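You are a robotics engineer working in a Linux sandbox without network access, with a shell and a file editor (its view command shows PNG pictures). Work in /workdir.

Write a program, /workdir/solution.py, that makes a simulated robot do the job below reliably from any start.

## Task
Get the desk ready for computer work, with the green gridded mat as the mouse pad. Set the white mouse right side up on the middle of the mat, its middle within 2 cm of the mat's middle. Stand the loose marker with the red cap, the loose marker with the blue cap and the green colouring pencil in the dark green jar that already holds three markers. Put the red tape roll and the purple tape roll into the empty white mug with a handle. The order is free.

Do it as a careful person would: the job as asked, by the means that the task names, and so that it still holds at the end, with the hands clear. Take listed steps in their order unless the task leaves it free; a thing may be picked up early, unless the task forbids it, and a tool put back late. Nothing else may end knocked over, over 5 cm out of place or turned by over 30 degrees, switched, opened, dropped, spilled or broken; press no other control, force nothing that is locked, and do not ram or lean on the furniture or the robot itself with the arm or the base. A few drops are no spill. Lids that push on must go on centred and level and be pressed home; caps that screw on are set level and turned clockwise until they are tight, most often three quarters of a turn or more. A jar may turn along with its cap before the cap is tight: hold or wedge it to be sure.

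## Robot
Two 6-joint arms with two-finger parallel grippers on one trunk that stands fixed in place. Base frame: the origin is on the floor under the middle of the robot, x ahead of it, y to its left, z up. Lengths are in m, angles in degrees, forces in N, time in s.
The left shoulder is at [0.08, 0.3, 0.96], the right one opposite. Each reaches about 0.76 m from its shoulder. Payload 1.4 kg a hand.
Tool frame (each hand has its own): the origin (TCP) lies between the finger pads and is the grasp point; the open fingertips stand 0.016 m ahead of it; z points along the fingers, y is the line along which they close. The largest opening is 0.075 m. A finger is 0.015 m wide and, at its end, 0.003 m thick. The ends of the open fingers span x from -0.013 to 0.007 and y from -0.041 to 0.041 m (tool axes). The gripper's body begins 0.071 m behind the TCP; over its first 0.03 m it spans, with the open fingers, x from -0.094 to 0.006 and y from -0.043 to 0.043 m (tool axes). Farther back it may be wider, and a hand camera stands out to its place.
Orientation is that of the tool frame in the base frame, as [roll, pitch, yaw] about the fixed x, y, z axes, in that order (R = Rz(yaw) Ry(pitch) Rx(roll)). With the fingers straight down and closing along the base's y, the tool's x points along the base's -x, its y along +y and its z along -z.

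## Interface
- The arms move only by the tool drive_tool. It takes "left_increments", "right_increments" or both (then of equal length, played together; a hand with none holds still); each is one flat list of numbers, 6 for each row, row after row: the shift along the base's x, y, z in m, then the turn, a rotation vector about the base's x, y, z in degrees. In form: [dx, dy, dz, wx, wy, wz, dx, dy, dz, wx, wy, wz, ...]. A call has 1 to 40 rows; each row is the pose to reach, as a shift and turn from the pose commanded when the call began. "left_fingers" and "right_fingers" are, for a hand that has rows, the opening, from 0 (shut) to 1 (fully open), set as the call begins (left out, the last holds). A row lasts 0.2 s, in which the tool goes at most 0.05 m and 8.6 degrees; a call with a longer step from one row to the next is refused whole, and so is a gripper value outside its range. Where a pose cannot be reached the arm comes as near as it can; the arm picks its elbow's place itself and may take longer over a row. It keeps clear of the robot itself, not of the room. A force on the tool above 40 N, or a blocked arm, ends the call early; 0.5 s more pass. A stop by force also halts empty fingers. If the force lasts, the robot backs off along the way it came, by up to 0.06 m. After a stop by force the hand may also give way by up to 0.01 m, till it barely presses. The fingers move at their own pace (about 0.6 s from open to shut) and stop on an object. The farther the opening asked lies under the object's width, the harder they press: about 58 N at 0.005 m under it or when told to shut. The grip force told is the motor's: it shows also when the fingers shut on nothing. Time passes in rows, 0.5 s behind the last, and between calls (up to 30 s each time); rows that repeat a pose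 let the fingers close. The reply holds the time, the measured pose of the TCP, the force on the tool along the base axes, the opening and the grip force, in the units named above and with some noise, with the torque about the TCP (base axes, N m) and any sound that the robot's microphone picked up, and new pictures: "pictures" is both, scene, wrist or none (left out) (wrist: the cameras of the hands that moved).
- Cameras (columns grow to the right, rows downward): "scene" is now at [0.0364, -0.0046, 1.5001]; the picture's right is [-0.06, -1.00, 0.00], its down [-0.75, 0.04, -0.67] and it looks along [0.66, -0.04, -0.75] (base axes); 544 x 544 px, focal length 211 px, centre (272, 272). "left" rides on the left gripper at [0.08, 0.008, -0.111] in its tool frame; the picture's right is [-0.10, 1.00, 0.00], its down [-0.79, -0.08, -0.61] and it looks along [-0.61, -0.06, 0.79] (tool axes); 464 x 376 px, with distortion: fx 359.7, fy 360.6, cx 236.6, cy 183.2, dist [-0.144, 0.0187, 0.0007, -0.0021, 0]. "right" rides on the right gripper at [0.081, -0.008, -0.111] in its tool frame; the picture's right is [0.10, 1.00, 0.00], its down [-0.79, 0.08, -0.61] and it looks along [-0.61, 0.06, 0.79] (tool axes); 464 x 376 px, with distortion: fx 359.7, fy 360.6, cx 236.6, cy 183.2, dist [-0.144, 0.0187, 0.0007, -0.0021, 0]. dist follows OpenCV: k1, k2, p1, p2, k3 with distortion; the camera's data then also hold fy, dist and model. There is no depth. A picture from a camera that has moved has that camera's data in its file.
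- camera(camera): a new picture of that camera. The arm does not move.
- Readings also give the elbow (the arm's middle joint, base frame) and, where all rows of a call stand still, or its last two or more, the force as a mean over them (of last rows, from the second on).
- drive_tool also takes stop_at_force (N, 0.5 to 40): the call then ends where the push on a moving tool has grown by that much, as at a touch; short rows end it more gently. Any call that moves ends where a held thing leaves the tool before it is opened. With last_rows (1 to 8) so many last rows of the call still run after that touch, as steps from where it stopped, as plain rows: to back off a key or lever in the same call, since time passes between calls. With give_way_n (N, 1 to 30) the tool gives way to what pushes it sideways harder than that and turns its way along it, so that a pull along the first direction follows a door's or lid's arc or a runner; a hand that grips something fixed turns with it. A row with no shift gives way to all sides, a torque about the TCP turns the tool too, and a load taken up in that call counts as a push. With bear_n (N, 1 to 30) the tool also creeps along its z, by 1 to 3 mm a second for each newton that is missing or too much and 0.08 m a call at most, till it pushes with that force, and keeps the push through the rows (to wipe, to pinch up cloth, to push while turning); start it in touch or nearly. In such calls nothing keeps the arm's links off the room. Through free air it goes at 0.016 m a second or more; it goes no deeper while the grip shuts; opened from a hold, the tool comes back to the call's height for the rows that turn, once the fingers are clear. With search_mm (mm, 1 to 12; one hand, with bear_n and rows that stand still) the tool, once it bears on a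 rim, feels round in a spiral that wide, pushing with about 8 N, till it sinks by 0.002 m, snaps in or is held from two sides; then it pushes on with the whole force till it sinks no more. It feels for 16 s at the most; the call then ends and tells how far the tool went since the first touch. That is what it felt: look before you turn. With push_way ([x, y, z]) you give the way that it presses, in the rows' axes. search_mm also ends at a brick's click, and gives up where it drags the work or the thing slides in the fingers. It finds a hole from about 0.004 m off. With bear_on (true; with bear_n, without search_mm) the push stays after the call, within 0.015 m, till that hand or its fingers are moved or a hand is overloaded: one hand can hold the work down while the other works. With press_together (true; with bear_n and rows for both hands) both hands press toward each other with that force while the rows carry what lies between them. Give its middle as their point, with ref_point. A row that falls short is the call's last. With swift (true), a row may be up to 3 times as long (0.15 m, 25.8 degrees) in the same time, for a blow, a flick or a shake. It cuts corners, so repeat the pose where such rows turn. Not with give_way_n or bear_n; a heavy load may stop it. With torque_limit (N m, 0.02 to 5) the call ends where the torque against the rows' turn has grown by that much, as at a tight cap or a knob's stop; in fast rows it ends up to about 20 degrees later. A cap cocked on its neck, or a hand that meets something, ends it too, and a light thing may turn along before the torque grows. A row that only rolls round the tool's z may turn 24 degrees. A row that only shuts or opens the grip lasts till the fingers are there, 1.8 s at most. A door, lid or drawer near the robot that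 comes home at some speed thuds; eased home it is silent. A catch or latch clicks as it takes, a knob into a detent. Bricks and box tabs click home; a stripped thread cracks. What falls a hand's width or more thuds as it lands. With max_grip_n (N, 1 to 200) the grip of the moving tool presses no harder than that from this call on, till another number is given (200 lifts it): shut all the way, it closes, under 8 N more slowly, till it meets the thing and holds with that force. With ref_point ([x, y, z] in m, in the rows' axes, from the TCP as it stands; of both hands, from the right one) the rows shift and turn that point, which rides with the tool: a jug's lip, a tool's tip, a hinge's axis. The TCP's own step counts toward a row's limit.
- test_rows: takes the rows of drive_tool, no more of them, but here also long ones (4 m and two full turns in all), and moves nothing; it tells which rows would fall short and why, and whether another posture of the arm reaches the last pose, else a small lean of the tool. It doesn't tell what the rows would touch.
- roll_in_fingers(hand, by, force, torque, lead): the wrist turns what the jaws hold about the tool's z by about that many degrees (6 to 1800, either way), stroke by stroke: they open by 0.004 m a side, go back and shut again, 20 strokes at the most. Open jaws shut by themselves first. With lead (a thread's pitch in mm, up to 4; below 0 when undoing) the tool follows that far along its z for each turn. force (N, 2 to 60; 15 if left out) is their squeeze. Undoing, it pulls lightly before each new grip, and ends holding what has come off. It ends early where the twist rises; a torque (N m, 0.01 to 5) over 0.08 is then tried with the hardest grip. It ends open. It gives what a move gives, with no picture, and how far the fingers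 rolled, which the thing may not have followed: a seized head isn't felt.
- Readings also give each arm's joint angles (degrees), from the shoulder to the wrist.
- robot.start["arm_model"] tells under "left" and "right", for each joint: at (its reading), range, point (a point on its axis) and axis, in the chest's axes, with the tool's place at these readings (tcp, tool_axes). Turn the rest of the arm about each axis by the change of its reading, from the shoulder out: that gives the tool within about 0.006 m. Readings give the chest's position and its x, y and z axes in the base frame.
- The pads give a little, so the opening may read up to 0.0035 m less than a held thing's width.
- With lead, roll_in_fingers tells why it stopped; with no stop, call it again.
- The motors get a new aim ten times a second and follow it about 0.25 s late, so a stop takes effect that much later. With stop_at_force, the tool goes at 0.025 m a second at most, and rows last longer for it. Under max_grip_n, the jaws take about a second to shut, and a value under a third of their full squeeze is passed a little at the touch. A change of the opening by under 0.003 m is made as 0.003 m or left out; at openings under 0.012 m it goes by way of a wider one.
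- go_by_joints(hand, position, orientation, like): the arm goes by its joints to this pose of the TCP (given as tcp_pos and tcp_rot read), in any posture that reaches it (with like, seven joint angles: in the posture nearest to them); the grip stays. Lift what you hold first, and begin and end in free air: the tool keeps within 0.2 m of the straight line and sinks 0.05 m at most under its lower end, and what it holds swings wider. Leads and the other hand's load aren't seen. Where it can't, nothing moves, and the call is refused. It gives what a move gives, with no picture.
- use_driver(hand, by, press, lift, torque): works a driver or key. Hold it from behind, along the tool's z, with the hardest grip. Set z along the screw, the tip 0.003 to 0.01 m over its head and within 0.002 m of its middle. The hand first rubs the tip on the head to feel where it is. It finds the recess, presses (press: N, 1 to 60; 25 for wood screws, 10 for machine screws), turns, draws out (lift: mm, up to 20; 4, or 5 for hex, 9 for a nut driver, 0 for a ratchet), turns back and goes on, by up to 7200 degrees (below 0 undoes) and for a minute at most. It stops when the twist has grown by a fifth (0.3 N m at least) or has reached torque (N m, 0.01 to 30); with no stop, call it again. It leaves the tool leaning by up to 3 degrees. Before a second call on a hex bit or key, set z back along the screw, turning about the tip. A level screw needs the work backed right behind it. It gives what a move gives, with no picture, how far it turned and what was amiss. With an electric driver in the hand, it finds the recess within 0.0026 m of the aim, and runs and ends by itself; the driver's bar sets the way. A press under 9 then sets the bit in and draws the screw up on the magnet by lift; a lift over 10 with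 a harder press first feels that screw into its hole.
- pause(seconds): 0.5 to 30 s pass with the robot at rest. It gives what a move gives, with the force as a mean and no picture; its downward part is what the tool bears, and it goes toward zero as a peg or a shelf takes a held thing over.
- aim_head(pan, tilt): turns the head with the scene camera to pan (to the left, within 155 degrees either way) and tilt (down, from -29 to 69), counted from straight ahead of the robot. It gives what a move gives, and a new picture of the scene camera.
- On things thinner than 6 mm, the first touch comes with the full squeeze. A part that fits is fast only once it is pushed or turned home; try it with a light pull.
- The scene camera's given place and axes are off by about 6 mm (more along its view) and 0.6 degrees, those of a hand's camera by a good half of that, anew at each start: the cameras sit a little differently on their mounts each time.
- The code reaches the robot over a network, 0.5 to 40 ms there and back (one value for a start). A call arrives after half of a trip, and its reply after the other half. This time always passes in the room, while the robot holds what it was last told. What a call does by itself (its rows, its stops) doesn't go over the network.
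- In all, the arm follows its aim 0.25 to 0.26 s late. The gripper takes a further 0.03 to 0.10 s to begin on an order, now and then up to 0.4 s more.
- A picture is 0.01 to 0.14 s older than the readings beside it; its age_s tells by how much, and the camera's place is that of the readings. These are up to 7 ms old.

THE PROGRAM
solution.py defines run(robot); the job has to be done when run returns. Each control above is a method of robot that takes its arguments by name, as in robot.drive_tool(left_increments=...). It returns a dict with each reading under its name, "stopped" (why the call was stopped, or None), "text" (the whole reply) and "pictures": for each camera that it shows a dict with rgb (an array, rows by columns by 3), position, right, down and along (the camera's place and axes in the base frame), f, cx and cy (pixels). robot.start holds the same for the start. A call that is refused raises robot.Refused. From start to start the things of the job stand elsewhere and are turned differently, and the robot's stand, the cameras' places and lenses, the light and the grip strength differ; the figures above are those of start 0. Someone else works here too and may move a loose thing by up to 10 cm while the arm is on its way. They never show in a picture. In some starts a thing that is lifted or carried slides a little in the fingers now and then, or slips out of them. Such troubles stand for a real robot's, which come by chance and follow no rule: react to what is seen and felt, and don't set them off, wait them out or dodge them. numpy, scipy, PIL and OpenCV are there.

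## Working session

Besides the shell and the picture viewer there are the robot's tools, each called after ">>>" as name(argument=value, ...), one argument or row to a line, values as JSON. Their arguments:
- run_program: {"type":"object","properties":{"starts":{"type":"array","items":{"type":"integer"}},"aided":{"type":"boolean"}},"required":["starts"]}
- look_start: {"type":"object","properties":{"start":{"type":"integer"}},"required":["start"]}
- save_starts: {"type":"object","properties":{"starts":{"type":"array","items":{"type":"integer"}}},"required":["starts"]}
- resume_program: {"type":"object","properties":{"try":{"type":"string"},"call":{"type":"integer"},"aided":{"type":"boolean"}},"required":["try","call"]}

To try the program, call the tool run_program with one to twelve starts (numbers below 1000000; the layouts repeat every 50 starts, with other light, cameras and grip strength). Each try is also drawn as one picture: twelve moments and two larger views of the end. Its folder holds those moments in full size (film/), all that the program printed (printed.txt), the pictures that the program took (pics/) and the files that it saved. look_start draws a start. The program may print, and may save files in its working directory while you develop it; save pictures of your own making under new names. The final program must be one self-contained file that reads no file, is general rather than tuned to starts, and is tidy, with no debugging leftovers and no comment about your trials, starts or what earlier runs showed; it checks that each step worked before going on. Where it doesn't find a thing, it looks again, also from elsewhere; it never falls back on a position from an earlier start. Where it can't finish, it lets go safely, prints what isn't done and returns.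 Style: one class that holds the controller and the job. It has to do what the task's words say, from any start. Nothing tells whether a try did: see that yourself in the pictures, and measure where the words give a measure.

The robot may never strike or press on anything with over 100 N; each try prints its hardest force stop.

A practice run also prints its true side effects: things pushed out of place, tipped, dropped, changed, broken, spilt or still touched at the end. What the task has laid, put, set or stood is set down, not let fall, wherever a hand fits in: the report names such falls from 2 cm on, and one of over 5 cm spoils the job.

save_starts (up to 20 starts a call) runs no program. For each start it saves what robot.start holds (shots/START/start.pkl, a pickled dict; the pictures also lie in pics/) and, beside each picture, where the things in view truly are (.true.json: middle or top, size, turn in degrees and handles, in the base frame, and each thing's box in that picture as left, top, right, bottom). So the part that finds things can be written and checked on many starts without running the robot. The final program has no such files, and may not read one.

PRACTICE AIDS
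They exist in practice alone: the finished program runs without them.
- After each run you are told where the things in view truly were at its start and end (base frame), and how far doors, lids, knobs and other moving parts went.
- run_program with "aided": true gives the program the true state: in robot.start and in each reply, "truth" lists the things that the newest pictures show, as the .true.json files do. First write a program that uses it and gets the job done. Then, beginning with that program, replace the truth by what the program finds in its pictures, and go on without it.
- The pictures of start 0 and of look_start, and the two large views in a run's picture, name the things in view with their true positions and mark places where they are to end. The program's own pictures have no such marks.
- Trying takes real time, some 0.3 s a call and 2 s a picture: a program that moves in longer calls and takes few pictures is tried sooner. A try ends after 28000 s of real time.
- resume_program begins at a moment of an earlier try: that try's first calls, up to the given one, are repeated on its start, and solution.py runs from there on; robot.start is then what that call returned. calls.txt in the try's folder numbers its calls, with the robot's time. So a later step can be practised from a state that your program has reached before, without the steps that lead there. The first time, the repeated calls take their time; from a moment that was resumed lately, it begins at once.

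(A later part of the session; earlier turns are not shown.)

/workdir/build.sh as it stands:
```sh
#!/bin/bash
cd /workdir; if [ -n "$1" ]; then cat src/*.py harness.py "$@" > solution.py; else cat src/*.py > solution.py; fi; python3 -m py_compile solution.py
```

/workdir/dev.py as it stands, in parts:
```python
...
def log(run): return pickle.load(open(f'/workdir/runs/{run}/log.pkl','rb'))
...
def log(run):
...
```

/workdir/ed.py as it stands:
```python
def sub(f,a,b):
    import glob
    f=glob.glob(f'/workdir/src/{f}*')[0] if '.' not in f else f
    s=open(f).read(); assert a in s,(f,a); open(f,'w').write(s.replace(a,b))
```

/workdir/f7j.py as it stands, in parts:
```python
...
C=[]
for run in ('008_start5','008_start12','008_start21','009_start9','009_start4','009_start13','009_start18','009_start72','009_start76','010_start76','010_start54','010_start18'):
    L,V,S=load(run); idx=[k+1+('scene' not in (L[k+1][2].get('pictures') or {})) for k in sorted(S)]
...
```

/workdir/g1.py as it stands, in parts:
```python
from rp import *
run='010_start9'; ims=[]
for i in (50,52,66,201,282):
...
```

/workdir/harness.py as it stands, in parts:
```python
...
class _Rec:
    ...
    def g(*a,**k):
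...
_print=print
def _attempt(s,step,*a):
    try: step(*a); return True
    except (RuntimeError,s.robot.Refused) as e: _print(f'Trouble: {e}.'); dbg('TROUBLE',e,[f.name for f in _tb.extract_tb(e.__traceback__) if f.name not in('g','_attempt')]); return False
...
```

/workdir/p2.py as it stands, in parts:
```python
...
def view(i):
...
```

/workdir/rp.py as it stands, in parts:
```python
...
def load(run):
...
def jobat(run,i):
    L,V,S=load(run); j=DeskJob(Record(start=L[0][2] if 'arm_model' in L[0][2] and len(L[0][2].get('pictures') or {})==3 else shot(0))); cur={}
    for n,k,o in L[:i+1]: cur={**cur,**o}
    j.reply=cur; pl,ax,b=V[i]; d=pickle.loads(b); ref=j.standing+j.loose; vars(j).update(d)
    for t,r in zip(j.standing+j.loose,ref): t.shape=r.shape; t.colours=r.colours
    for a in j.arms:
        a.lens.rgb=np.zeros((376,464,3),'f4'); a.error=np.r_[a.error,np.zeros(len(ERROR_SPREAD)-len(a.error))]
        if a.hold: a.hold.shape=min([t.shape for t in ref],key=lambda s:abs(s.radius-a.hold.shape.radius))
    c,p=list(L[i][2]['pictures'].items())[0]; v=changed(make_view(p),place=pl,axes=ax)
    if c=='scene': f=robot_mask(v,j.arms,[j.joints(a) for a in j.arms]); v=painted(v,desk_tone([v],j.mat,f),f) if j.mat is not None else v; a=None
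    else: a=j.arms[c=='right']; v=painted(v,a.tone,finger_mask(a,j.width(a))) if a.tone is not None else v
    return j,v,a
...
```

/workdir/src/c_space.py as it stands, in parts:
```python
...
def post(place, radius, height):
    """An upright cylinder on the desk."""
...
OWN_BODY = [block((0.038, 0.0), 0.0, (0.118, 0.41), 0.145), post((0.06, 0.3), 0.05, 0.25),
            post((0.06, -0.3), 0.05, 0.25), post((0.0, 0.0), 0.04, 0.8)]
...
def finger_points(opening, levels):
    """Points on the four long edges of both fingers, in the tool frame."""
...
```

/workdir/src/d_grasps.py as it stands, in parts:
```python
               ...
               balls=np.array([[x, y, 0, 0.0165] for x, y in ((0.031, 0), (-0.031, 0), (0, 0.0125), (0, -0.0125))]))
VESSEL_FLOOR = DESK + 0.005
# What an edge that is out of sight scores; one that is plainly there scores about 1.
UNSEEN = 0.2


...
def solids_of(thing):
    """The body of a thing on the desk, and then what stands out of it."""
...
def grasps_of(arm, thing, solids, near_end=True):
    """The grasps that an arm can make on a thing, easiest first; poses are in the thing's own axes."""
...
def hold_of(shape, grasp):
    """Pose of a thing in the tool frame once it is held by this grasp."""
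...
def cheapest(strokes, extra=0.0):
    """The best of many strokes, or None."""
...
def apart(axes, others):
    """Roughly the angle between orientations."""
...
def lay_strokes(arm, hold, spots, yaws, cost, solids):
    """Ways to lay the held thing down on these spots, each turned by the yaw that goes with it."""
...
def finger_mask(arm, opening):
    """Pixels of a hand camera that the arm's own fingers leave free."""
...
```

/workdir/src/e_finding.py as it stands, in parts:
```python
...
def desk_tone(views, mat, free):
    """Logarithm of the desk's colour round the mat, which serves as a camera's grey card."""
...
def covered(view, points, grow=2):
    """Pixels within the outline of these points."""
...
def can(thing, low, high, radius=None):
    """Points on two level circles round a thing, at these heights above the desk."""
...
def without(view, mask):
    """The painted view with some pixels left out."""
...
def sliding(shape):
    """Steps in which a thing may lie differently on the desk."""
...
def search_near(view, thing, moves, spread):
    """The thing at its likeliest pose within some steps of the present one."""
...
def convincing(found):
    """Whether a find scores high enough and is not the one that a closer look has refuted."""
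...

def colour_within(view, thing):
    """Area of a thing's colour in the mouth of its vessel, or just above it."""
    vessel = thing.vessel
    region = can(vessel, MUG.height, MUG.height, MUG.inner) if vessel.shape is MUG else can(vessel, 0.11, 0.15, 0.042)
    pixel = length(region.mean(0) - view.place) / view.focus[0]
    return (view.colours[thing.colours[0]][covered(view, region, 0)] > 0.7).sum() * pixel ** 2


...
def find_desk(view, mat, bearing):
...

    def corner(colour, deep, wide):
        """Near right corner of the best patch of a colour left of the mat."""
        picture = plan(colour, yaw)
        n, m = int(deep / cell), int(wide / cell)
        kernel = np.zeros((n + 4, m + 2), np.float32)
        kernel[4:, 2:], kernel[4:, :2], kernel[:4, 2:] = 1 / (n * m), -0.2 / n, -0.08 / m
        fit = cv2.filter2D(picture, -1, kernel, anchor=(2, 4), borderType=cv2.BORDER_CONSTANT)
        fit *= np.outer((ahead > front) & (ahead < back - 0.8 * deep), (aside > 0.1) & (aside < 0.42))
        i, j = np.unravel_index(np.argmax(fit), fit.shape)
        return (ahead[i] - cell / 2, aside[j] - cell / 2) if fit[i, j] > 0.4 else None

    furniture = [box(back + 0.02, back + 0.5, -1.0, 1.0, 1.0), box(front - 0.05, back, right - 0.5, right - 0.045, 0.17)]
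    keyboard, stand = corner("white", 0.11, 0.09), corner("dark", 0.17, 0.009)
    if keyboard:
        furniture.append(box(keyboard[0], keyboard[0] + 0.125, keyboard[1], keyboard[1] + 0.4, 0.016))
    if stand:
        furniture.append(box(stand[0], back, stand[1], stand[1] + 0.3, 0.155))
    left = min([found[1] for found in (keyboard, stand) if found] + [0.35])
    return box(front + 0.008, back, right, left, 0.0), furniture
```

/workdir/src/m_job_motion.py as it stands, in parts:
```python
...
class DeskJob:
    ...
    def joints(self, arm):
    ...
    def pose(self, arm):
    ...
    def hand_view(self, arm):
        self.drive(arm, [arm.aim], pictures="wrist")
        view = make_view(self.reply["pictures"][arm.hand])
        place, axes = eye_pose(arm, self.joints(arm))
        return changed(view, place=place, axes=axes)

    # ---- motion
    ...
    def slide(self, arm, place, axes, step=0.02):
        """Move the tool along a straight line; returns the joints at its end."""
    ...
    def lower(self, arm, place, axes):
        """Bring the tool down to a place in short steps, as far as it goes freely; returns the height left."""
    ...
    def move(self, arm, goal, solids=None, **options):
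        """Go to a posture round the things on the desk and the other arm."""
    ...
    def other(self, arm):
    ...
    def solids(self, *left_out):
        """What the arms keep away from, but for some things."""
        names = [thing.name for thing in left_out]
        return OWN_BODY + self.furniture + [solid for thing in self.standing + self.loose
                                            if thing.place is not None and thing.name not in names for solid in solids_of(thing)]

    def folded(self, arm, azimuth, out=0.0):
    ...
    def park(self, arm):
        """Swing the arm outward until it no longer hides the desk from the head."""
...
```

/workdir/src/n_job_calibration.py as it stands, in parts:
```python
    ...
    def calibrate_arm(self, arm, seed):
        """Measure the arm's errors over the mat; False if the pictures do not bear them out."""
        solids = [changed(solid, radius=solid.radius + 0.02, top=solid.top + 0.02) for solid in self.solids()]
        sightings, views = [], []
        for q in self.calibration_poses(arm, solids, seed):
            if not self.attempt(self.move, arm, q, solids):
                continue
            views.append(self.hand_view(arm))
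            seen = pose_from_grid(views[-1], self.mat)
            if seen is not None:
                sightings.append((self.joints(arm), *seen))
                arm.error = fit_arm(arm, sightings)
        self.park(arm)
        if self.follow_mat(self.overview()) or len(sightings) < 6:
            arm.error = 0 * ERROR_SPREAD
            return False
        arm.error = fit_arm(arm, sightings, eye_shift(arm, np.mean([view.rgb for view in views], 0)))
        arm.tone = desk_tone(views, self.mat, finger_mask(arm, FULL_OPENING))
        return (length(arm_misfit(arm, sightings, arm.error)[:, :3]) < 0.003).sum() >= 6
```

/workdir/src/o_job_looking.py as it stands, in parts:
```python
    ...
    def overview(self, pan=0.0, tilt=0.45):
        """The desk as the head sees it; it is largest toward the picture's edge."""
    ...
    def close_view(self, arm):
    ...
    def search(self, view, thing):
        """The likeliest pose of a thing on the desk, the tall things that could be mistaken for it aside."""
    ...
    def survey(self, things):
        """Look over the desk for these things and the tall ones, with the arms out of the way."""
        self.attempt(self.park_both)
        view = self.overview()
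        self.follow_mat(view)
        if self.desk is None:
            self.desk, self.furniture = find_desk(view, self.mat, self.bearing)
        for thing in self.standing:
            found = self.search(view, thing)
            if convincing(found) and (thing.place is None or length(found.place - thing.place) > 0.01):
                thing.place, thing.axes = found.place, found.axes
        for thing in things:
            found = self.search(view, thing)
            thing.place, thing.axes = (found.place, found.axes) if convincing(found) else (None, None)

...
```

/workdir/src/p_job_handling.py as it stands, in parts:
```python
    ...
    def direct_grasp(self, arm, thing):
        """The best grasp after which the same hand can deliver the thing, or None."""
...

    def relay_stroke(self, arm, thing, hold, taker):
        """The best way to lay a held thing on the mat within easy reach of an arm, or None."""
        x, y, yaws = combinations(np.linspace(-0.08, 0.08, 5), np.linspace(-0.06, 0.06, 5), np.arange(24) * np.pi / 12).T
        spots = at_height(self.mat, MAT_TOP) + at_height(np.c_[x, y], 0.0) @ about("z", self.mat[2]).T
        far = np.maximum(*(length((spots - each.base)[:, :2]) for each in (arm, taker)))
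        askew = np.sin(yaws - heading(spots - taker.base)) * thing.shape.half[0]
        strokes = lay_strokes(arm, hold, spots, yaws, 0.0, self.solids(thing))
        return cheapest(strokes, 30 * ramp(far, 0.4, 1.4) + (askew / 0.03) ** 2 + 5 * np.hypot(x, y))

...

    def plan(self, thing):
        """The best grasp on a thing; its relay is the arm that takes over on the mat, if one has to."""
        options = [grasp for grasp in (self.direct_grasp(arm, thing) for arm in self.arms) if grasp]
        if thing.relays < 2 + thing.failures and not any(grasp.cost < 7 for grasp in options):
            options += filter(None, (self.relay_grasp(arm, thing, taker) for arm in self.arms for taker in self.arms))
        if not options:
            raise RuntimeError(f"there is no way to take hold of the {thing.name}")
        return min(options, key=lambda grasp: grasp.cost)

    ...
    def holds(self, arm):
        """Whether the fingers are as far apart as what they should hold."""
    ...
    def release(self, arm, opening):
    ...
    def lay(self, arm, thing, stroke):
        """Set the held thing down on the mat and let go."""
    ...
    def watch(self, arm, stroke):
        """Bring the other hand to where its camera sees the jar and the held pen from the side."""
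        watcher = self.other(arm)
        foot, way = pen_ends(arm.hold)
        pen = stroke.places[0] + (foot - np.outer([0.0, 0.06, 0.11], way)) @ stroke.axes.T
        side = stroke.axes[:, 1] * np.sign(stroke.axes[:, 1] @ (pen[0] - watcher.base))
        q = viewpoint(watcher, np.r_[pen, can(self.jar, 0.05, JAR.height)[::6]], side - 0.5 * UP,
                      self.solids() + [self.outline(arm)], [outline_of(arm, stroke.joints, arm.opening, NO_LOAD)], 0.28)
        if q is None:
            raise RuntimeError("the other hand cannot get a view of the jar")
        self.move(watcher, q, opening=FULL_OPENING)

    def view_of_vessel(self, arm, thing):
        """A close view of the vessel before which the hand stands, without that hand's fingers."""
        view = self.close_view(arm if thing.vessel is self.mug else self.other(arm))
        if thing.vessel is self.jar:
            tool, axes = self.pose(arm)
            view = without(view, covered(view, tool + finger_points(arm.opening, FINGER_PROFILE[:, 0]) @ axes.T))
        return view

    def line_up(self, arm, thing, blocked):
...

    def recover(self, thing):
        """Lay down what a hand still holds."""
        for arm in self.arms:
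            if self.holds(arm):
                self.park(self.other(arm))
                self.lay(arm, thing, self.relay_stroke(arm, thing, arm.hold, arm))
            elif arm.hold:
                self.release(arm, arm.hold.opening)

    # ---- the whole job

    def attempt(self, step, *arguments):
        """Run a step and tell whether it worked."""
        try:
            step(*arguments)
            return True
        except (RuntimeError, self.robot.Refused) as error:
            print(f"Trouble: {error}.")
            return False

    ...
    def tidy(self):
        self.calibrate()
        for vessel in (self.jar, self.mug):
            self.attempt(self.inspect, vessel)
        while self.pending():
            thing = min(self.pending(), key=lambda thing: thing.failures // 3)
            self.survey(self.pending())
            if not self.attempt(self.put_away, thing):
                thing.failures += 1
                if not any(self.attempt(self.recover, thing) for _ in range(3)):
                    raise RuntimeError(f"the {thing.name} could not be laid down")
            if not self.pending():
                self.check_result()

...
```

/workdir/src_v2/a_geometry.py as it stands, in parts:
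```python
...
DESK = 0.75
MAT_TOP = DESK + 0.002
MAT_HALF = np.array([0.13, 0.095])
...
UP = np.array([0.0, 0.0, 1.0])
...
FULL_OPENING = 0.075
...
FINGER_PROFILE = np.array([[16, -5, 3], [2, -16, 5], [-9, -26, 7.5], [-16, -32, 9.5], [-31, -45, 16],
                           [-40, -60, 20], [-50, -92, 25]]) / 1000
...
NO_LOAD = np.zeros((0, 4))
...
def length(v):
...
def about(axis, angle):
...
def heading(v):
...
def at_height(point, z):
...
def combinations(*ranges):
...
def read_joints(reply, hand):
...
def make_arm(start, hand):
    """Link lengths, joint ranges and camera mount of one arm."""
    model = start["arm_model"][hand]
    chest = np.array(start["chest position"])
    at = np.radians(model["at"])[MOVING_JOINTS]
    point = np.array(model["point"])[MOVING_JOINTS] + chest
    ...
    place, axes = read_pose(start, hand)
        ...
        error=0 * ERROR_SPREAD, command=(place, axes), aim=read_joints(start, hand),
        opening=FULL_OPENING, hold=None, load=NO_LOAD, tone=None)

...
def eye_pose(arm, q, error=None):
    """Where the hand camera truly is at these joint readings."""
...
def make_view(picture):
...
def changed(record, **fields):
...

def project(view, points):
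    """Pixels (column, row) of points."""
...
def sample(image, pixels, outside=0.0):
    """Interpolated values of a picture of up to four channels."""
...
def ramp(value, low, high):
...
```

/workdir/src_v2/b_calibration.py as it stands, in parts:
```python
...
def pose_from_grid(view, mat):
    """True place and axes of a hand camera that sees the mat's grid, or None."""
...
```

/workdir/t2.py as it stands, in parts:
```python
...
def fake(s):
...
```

View /workdir/v/a.png

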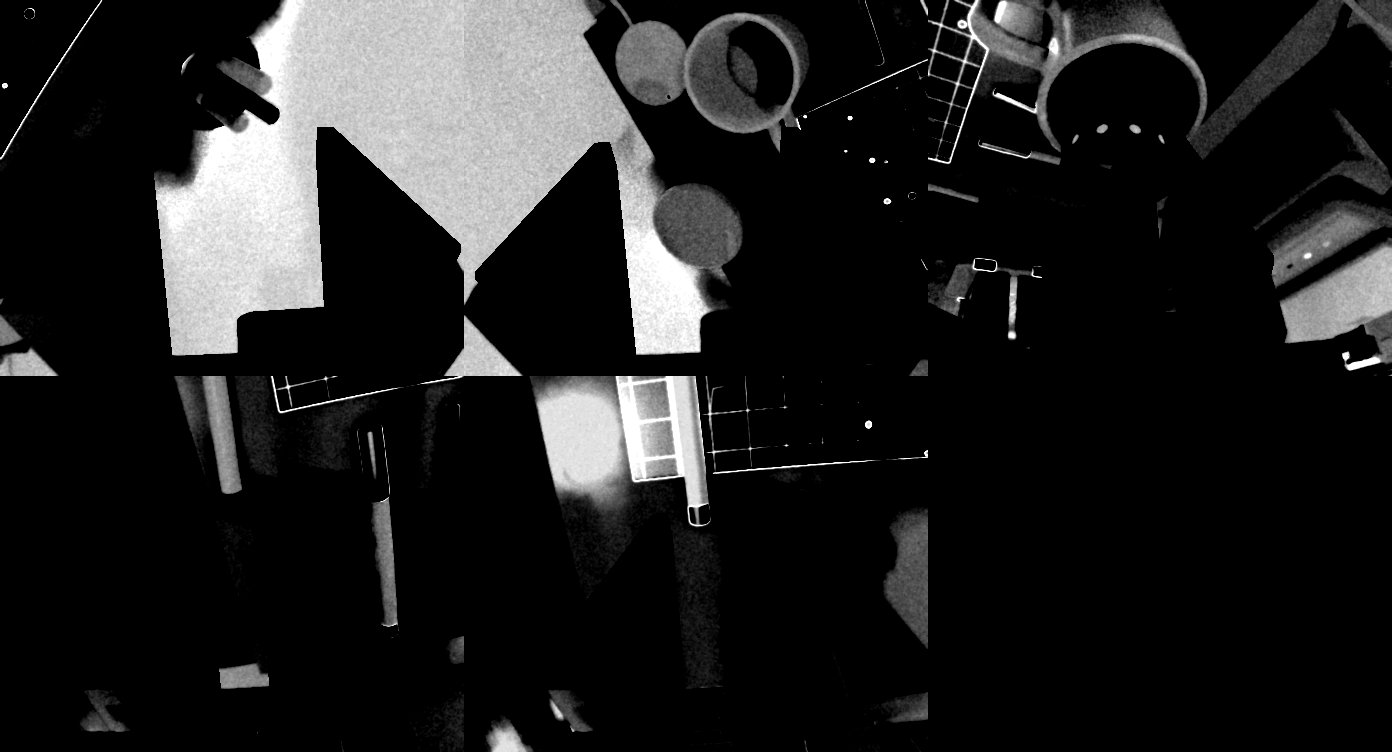

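```bash
cd /workdir && grep -h "^\[[0-9]*\] desk" runs/00[789]*/dbg.txt runs/010*/dbg.txt; cat > g2.py <<'E'
from rp import *
def tone2(views,mat,free):
    local = combinations(np.arange(-0.17, 0.17, 0.004), np.arange(-0.14, 0.14, 0.004))
    beyond = (np.abs(local) - MAT_HALF).max(1)
    ring = at_height(mat, DESK) + at_height(local[(beyond > 0.008) & (beyond < 0.035)], 0.0) @ about("z", mat[2]).T
    pixels = np.concatenate([sample(np.dstack([view.rgb, free]), project(view, ring)) for view in views])
    logs = np.log(pixels[(pixels[:, 3] > 0.99) & (pixels[:, :3].max(1) < 250), :3] + 6)
    logs = logs[logs[:,0] > np.percentile(logs[:,0],75) - 0.5]
    return np.median(logs[:, 1]) + np.median(logs - logs[:, 1:2], 0)
for run in ('008_start5','008_start12','008_start21','009_start4','009_start13','009_start72','010_start76','010_start54','010_start18','010_start9'):
    L,V,S=load(run); k=sorted(S); last=min(i for i in V if i>k[1]); j,_,_=jobat(run,last); o=[]
    for a in j.arms:
        vs=[]
        for i in sorted(V):
            if i<k[1]-4 and a.hand in L[i][2]['pictures']:
                v=make_view(L[i][2]['pictures'][a.hand]); p,R=eye_pose(a,read_joints(L[i][2],a.hand)); vs.append(changed(v,place=p,axes=R))
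        f=finger_mask(a,FULL_OPENING); t=tone2(vs,j.mat,f); t1=desk_tone(vs,j.mat,f)
        o.append(f'{a.hand} old {a.tone-a.tone[1]*np.array([1,0,1])} calibrated {t1-t1[1]*np.array([1,0,1])} new {t-t[1]*np.array([1,0,1])}')
    print(run,*o,sep='\n   ')
E
python3 g2.py
```

```text
[12] desk [(array([527,   9]), array([186, 283])), (array([973,  37]), array([ 240, 1000])), (array([ 495, -547]), array([215, 228])), (array([437, 492]), array([ 62, 200])), (array([625, 465]), array([ 91, 150]))] -0.3
[12] desk [[341, -229, 717, 341], [375, 341, 500, 741], [535, 365, 717, 665]] 0.1
[12] desk [[341, -271, 713, 295], [371, 295, 496, 695], [527, 319, 713, 619]] -0.5
[12] desk [[342, -228, 718, 338], [376, 338, 501, 738], [536, 362, 718, 662]] 0.5
[12] desk [[288, -271, 664, 207], [294, 207, 419, 607], [510, 315, 664, 615]] 44.9
[12] desk [[343, -268, 719, 298], [373, 298, 498, 698], [529, 322, 719, 622]] -0.7
[12] desk [[389, -322, 769, 244], [423, 244, 548, 644], [583, 268, 769, 568]] -0.1
[12] desk [[343, -321, 719, 245], [373, 245, 498, 645], [529, 265, 719, 565]] -0.1
[12] desk [[343, -277, 719, 293], [377, 293, 502, 693], [533, 313, 719, 613]] 0.2
[12] desk [[389, -322, 769, 244], [427, 244, 552, 644], [583, 268, 769, 568]] -0.1
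[11] desk [[289, -275, 665, 335], [323, 335, 448, 735]] 44.9
[12] desk [[388, -322, 764, 244], [422, 244, 547, 644], [582, 268, 764, 568]] -0.1
[12] desk [[339, -317, 715, 249], [373, 249, 498, 649], [529, 269, 715, 569]] -0.5
[12] desk [[389, -322, 769, 244], [427, 244, 552, 644], [583, 268, 769, 568]] -0.1
[12] desk [[289, -271, 665, 215], [443, 215, 568, 615], [483, 315, 665, 615]] 44.9
008_start5
   left old [ 0.14  5.17 -0.17] calibrated [ 0.16  5.19 -0.16] new [ 0.15  5.23 -0.16]
   right old [ 0.12  5.25 -0.15] calibrated [ 0.12  5.26 -0.15] new [ 0.12  5.27 -0.14]
008_start12
   left old [ 0.13  5.14 -0.08] calibrated [ 0.13  5.14 -0.08] new [ 0.12  5.17 -0.07]
   right old [ 0.08  5.15 -0.08] calibrated [ 0.08  5.15 -0.08] new [ 0.08  5.16 -0.07]
008_start21
   left old [ 0.23  4.96 -0.15] calibrated [ 0.24  4.95 -0.15] new [ 0.21  5.01 -0.14]
   right old [ 0.19  4.98 -0.11] calibrated [ 0.19  4.99 -0.1 ] new [ 0.18  5.03 -0.1 ]
009_start4
   left old [ 0.13  4.95 -0.09] calibrated [ 0.14  4.95 -0.08] new [ 0.13  4.99 -0.06]
   right old [ 0.17  4.95 -0.09] calibrated [ 0.16  4.96 -0.09] new [ 0.12  5.06 -0.07]
009_start13
   left old [ 0.18  5.04 -0.13] calibrated [ 0.19  5.04 -0.13] new [ 0.17  5.08 -0.13]
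   right old [ 0.14  5.04 -0.07] calibrated [ 0.13  5.06 -0.07] new [ 0.12  5.09 -0.06]
009_start72
   left old [ 0.24  4.91 -0.09] calibrated [ 0.24  4.91 -0.09] new [ 0.23  4.96 -0.08]
   right old [ 0.18  5.06 -0.12] calibrated [ 0.18  5.07 -0.12] new [ 0.17  5.12 -0.12]
010_start76
   left old [ 0.1   5.19 -0.09] calibrated [ 0.11  5.2  -0.08] new [ 0.11  5.21 -0.07]
   right old [ 0.08  5.2  -0.07] calibrated [ 0.08  5.2  -0.07] new [ 0.08  5.22 -0.06]
010_start54
   left old [ 0.2   5.07 -0.19] calibrated [ 0.2   5.07 -0.18] new [ 0.18  5.1  -0.16]
   right old [ 0.18  4.97 -0.16] calibrated [ 0.18  4.98 -0.16] new [ 0.12  5.1  -0.15]
010_start18
   left old [ 0.15  5.13 -0.12] calibrated [ 0.15  5.13 -0.12] new [ 0.14  5.15 -0.12]
   right old [ 0.13  5.19 -0.1 ] calibrated [ 0.13  5.2  -0.1 ] new [ 0.12  5.22 -0.1 ]
010_start9
   left old [ 0.07  4.9  -0.15] calibrated [ 0.21  4.86 -0.14] new [ 0.14  5.06 -0.12]
   right old [ 0.12  5.13 -0.11] calibrated [ 0.12  5.15 -0.11] new [ 0.08  5.21 -0.09]
```

```bash
cd /workdir && cat > ed2.py <<'E'
from ed import sub
# tone from calibrated poses
sub('n_','''        sightings, views = [], []
''','''        sightings, views, postures = [], [], []
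''')
sub('n_','''            views.append(self.hand_view(arm))
            seen = pose_from_grid(views[-1], self.mat)
            if seen is not None:
                sightings.append((self.joints(arm), *seen))
''','''            views.append(self.hand_view(arm))
            postures.append(self.joints(arm))
            seen = pose_from_grid(views[-1], self.mat)
            if seen is not None:
                sightings.append((postures[-1], *seen))
''')
sub('n_','''        arm.tone = desk_tone(views, self.mat, finger_mask(arm, FULL_OPENING))
''','''        arm.tone = desk_tone([from_hand(view, arm, q) for view, q in zip(views, postures)], self.mat,
                             finger_mask(arm, FULL_OPENING))
''')
sub('m_','''        view = make_view(self.reply["pictures"][arm.hand])
        place, axes = eye_pose(arm, self.joints(arm))
        return changed(view, place=place, axes=axes)
''','''        return from_hand(make_view(self.reply["pictures"][arm.hand]), arm, self.joints(arm))
''')
sub('a_','''def project(view, points):''','''def from_hand(view, arm, q):
    """A hand camera's view with the pose that it truly has at these joint readings."""
    place, axes = eye_pose(arm, q)
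    return changed(view, place=place, axes=axes)


def project(view, points):''')
# keyboard only next to the stand
sub('e_','''    def corner(colour, deep, wide):
        """Near right corner of the best patch of a colour left of the mat."""''','''    def corner(colour, deep, wide, beyond):
        """Near right corner of the best patch of a colour that lies more than so far left of the mat."""''')
sub('e_','(aside > 0.1) & (aside < 0.42))','(aside > beyond) & (aside < 0.42))')
sub('e_','''    keyboard, stand = corner("white", 0.11, 0.09), corner("dark", 0.17, 0.009)
''','''    stand = corner("dark", 0.17, 0.009, 0.1)
    keyboard = corner("white", 0.11, 0.09, stand[1] - 0.04 if stand else 0.1)
''')
# standing things
sub('o_','''            found = self.search(view, thing)
            if convincing(found) and (thing.place is None or length(found.place - thing.place) > 0.01):
                thing.place, thing.axes = found.place, found.axes
''','''            found = self.search(view, thing)
            if convincing(found) and (thing.place is None or has_moved(view, thing, found)):
                thing.place, thing.axes = found.place, found.axes
''')
sub('e_','''def colour_within(''','''def has_moved(view, thing, found):
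    """Whether a find near a thing's known place explains the picture clearly better than that place does."""
    return (0.008 < length(found.place - thing.place) < 1.5 * FARTHEST_SHIFT
            and found.score > search_near(view, thing, sliding(thing.shape) / 3, 2).score + 0.12)


def colour_within(''')
sub('d_','''VESSEL_FLOOR = DESK + 0.005
''','''VESSEL_FLOOR = DESK + 0.005
# How far someone else may move a thing.
FARTHEST_SHIFT = 0.1
''')
sub('m_','''        return OWN_BODY + self.furniture + [solid for thing in self.standing + self.loose
                                            if thing.place is not None and thing.name not in names for solid in solids_of(thing)]
''','''        known = [solid for thing in self.standing + self.loose
                 if thing.place is not None and thing.name not in names for solid in solids_of(thing)]
        lost = [post(thing.missed_at, thing.shape.radius + FARTHEST_SHIFT, 0.15 if thing is self.jar else thing.shape.height)
                for thing in self.standing if thing.place is None and thing.missed_at is not None]
        return OWN_BODY + self.furniture + known + lost
''')
E
python3 ed2.py; python3 t2.py 9
```

```text
9 l 6.8 (3s) | l 1.9 (2s) | l 1.4 (0s) | r>l 7.8 (1s) | r>l 22.1 (0s) | l 11.3 (0s)
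```

```bash
cd /workdir && cat > g3.py <<'E'
from t2 import *
j=fake(9)
for t in j.loose[:4]: t.place=None
t=j.loose[4]; print(t.place,np.degrees(heading(t.axes[:,0])),j.mug.place)
for arm in j.arms:
    G=grasps_of(arm,t,j.solids(t),False); print(arm.hand,len(G),[(round(g.cost,1),g.place.round(3),(t.axes@g.axes)[:,2].round(2)) for g in G[:3]])
E
python3 g3.py; python3 - <<'E'
from ed import sub
sub('d_','(0.05, 0.07, 0.03, 0.016)','(0.05, 0.07, 0.03, 0.016, 0.095, 0.12)')
E
python3 g3.py
```

```text
[0.42 0.17 0.75] 129.0 [0.47 0.25 0.8 ]
left 119 [(np.float64(1.2), array([-0.03,  0.  ,  0.01]), array([ 0.16, -0.2 , -0.97])), (np.float64(1.3), array([-0.01,  0.  ,  0.01]), array([ 0.11, -0.13, -0.98])), (np.float64(1.8), array([-0.02,  0.  ,  0.01]), array([ 0.22, -0.27, -0.94]))]
right 3 [(np.float64(17.8), array([-0.01,  0.  ,  0.01]), array([ 0.11,  0.2 , -0.97])), (np.float64(19.1), array([-0.01,  0.  ,  0.01]), array([ 0.05,  0.26, -0.96])), (np.float64(21.4), array([-0.03,  0.  ,  0.01]), array([ 0.16,  0.13, -0.98]))]
[0.42 0.17 0.75] 129.0 [0.47 0.25 0.8 ]
left 208 [(np.float64(1.2), array([-0.03,  0.  ,  0.01]), array([ 0.16, -0.2 , -0.97])), (np.float64(1.3), array([-0.01,  0.  ,  0.01]), array([ 0.11, -0.13, -0.98])), (np.float64(1.8), array([-0.02,  0.  ,  0.01]), array([ 0.22, -0.27, -0.94]))]
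right 8 [(np.float64(17.6), array([0.01, 0.  , 0.01]), array([-0.01,  0.33, -0.94])), (np.float64(17.8), array([-0.01,  0.  ,  0.01]), array([ 0.11,  0.2 , -0.97])), (np.float64(18.5), array([0.01, 0.  , 0.01]), array([ 0.05,  0.26, -0.96]))]
```

```bash
cd /workdir && cat > ed3.py <<'E'
from ed import sub
s=open('src/p_job_handling.py').read()
a=s.index('    def relay_stroke('); b=s.index('    def plan(self')
s=s[:a]+'''    def mat_strokes(self, arm, thing, hold, taker):
        """Ways to lay a held thing anywhere on the mat, and how awkward each leaves it for the taker."""
        x, y, yaws = combinations(np.linspace(-0.08, 0.08, 5), np.linspace(-0.06, 0.06, 5), np.arange(24) * np.pi / 12).T
        spots = at_height(self.mat, MAT_TOP) + at_height(np.c_[x, y], 0.0) @ about("z", self.mat[2]).T
        far = np.array([length((spots - each.base)[:, :2]) for each in (arm, taker)])
        askew = np.sin(yaws - heading(spots - taker.base)) * thing.shape.half[0]
        awkward = 30 * (ramp(far.max(0), 0.4, 1.4) + ramp(far.min(0), 0.3, -0.2)) + (askew / 0.03) ** 2 + 5 * np.hypot(x, y)
        return lay_strokes(arm, hold, spots, yaws, 0.0, self.solids(thing)), awkward

    def relay_stroke(self, arm, thing, hold, taker):
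        """The best way to lay a held thing on the mat from where the taker can deliver it, or None."""
        strokes, awkward = self.mat_strokes(arm, thing, hold, taker)
        options = []
        for _ in range(4):
            stroke = cheapest(strokes, awkward)
            if stroke is None or any(option.cost < stroke.cost + 7 for option in options):
                break
            onward = self.direct_grasp(taker, changed(thing, place=stroke.places[-1] + stroke.axes @ hold.place,
                                                      axes=stroke.axes @ hold.axes))
            options += [changed(stroke, cost=stroke.cost + onward.cost)] if onward else []
            unlike = length(strokes.places[:, -1] - stroke.places[-1]) + 0.1 * apart(strokes.axes, stroke.axes)
            awkward = awkward + 15 * ramp(unlike, 0.08, 0.0)
        return min(options, key=lambda stroke: stroke.cost, default=None)

    def relay_grasp(self, arm, thing, taker):
        """The best grasp to lay a thing on the mat for the taker, or None."""
        for grasp in grasps_of(arm, thing, self.solids(thing), near_end=False)[:24:8]:
            stroke = self.relay_stroke(arm, thing, hold_of(thing.shape, grasp), taker)
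            if stroke:
                return changed(grasp, cost=grasp.cost + stroke.cost + 3, relay=taker)
        return None

'''+s[b:]
open('src/p_job_handling.py','w').write(s)
sub('p_','''                self.lay(arm, thing, self.relay_stroke(arm, thing, arm.hold, arm))
''','''                self.lay(arm, thing, cheapest(*self.mat_strokes(arm, thing, arm.hold, arm)))
''')
sub('p_','''        """Bring the other hand to where its camera sees the jar and the held pen from the side."""''','''        """Bring the other hand to where its camera sees the jar and the held pen from the side, if it can."""''')
sub('p_','''        if q is None:
            raise RuntimeError("the other hand cannot get a view of the jar")
        self.move(watcher, q, opening=FULL_OPENING)
''','''        watcher.watching = q is not None and self.attempt(self.move, watcher, q)
        if not watcher.watching:
            self.park(watcher)
''')
sub('a_','load=NO_LOAD, tone=None)','load=NO_LOAD, tone=None, watching=False)')
sub('p_','''        """A close view of the vessel before which the hand stands, without that hand's fingers."""
        view = self.close_view(arm if thing.vessel is self.mug else self.other(arm))
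        if thing.vessel is self.jar:
            tool, axes = self.pose(arm)
            view = without(view, covered(view, tool + finger_points(arm.opening, FINGER_PROFILE[:, 0]) @ axes.T))
        return view
''','''        """The best view to be had of the vessel before which the hand stands, without that hand's fingers."""
        if thing.vessel is self.mug:
            return self.close_view(arm)
        view = self.close_view(self.other(arm)) if self.other(arm).watching else self.overview()
        tool, axes = self.pose(arm)
        return without(view, covered(view, tool + finger_points(arm.opening, FINGER_PROFILE[:, 0]) @ axes.T))
''')
sub('p_','''                if not any(self.attempt(self.recover, thing) for _ in range(3)):
                    raise RuntimeError(f"the {thing.name} could not be laid down")
''','''                self.recover(thing)
''')
s=open('src/p_job_handling.py').read()
a=s.index('    def recover('); b=s.index('    # ---- the whole job')
s=s[:a]+'''    def lay_aside(self, arm, thing):
        self.park(self.other(arm))
        self.lay(arm, thing, cheapest(*self.mat_strokes(arm, thing, arm.hold, arm)))

    def lay_below(self, arm):
        """Set the held thing down straight under the hand."""
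        place, axes = self.pose(arm)
        bottom = place[2] + (arm.load[:, :3] @ axes[2] - arm.load[:, 3]).min()
        self.lower(arm, place - (bottom - DESK) * UP, axes)
        self.release(arm, arm.hold.opening)
        self.slide(arm, place, axes)

    def recover(self, thing):
        """Empty the hands after a step has failed."""
        for arm in self.arms:
            for _ in range(3):
                if self.holds(arm) and not self.attempt(self.lay_aside, arm, thing):
                    self.survey([])
            if self.holds(arm):
                self.lay_below(arm)
            elif arm.hold:
                self.release(arm, arm.hold.opening)

'''+s[b:]
open('src/p_job_handling.py','w').write(s)
E
python3 ed3.py; python3 g3.py >/dev/null; time python3 t2.py 9,2,5,13,18,22,26,32
```

```text
9 l 6.8 (3s) | l 1.9 (2s) | l 1.4 (0s) | r>l 7.8 (1s) | l>l 15.6 (1s) | l 11.3 (0s)
2 r 6.8 (1s) | l>r 4.0 (2s) | r 0.0 (0s) | r 0.4 (0s) | r 0.1 (0s) | l 0.0 (0s)
5 r 6.8 (1s) | l>r 4.1 (2s) | l>l 3.8 (2s) | l>l 5.7 (2s) | r>l 6.4 (1s) | l 0.0 (0s)
13 r 6.8 (1s) | l>r 4.2 (1s) | r 0.0 (0s) | r 0.0 (0s) | r>l 7.0 (0s) | l 0.1 (0s)
18 r 8.8 (10s) | l>r 28.2 (2s) | r 0.0 (0s) | r 0.0 (0s) | r 0.5 (0s) | l 1.0 (0s)
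22 r 6.8 (1s) | l>r 6.2 (2s) | r 0.0 (0s) | r 0.0 (0s) | r>r 5.1 (1s) | l 0.0 (0s)
26 r 8.2 (9s) | l>r 9.2 (2s) | r 0.0 (0s) | r 0.0 (0s) | r 1.2 (0s) | l 0.2 (0s)
32 r 6.8 (1s) | r 5.3 (0s) | r 0.0 (0s) | r 0.0 (0s) | r 0.1 (0s) | l 0.0 (0s)
real	0m49.150s
user	0m48.893s
sys	0m0.448s
```

```bash
cd /workdir && python3 - <<'E'
from ed import sub
sub('p_','self.attempt(self.move, watcher, q)','self.attempt(self.move, watcher, q, opening=FULL_OPENING)')
sub('p_','def attempt(self, step, *arguments):','def attempt(self, step, *arguments, **options):')
sub('p_','            step(*arguments)','            step(*arguments, **options)')
sub('/workdir/harness.py','''def _attempt(s,step,*a):
    try: step(*a)''','''def _attempt(s,step,*a,**k):
    try: step(*a,**k)''')
E
./build.sh empty.py
```

```text
(no output)
```

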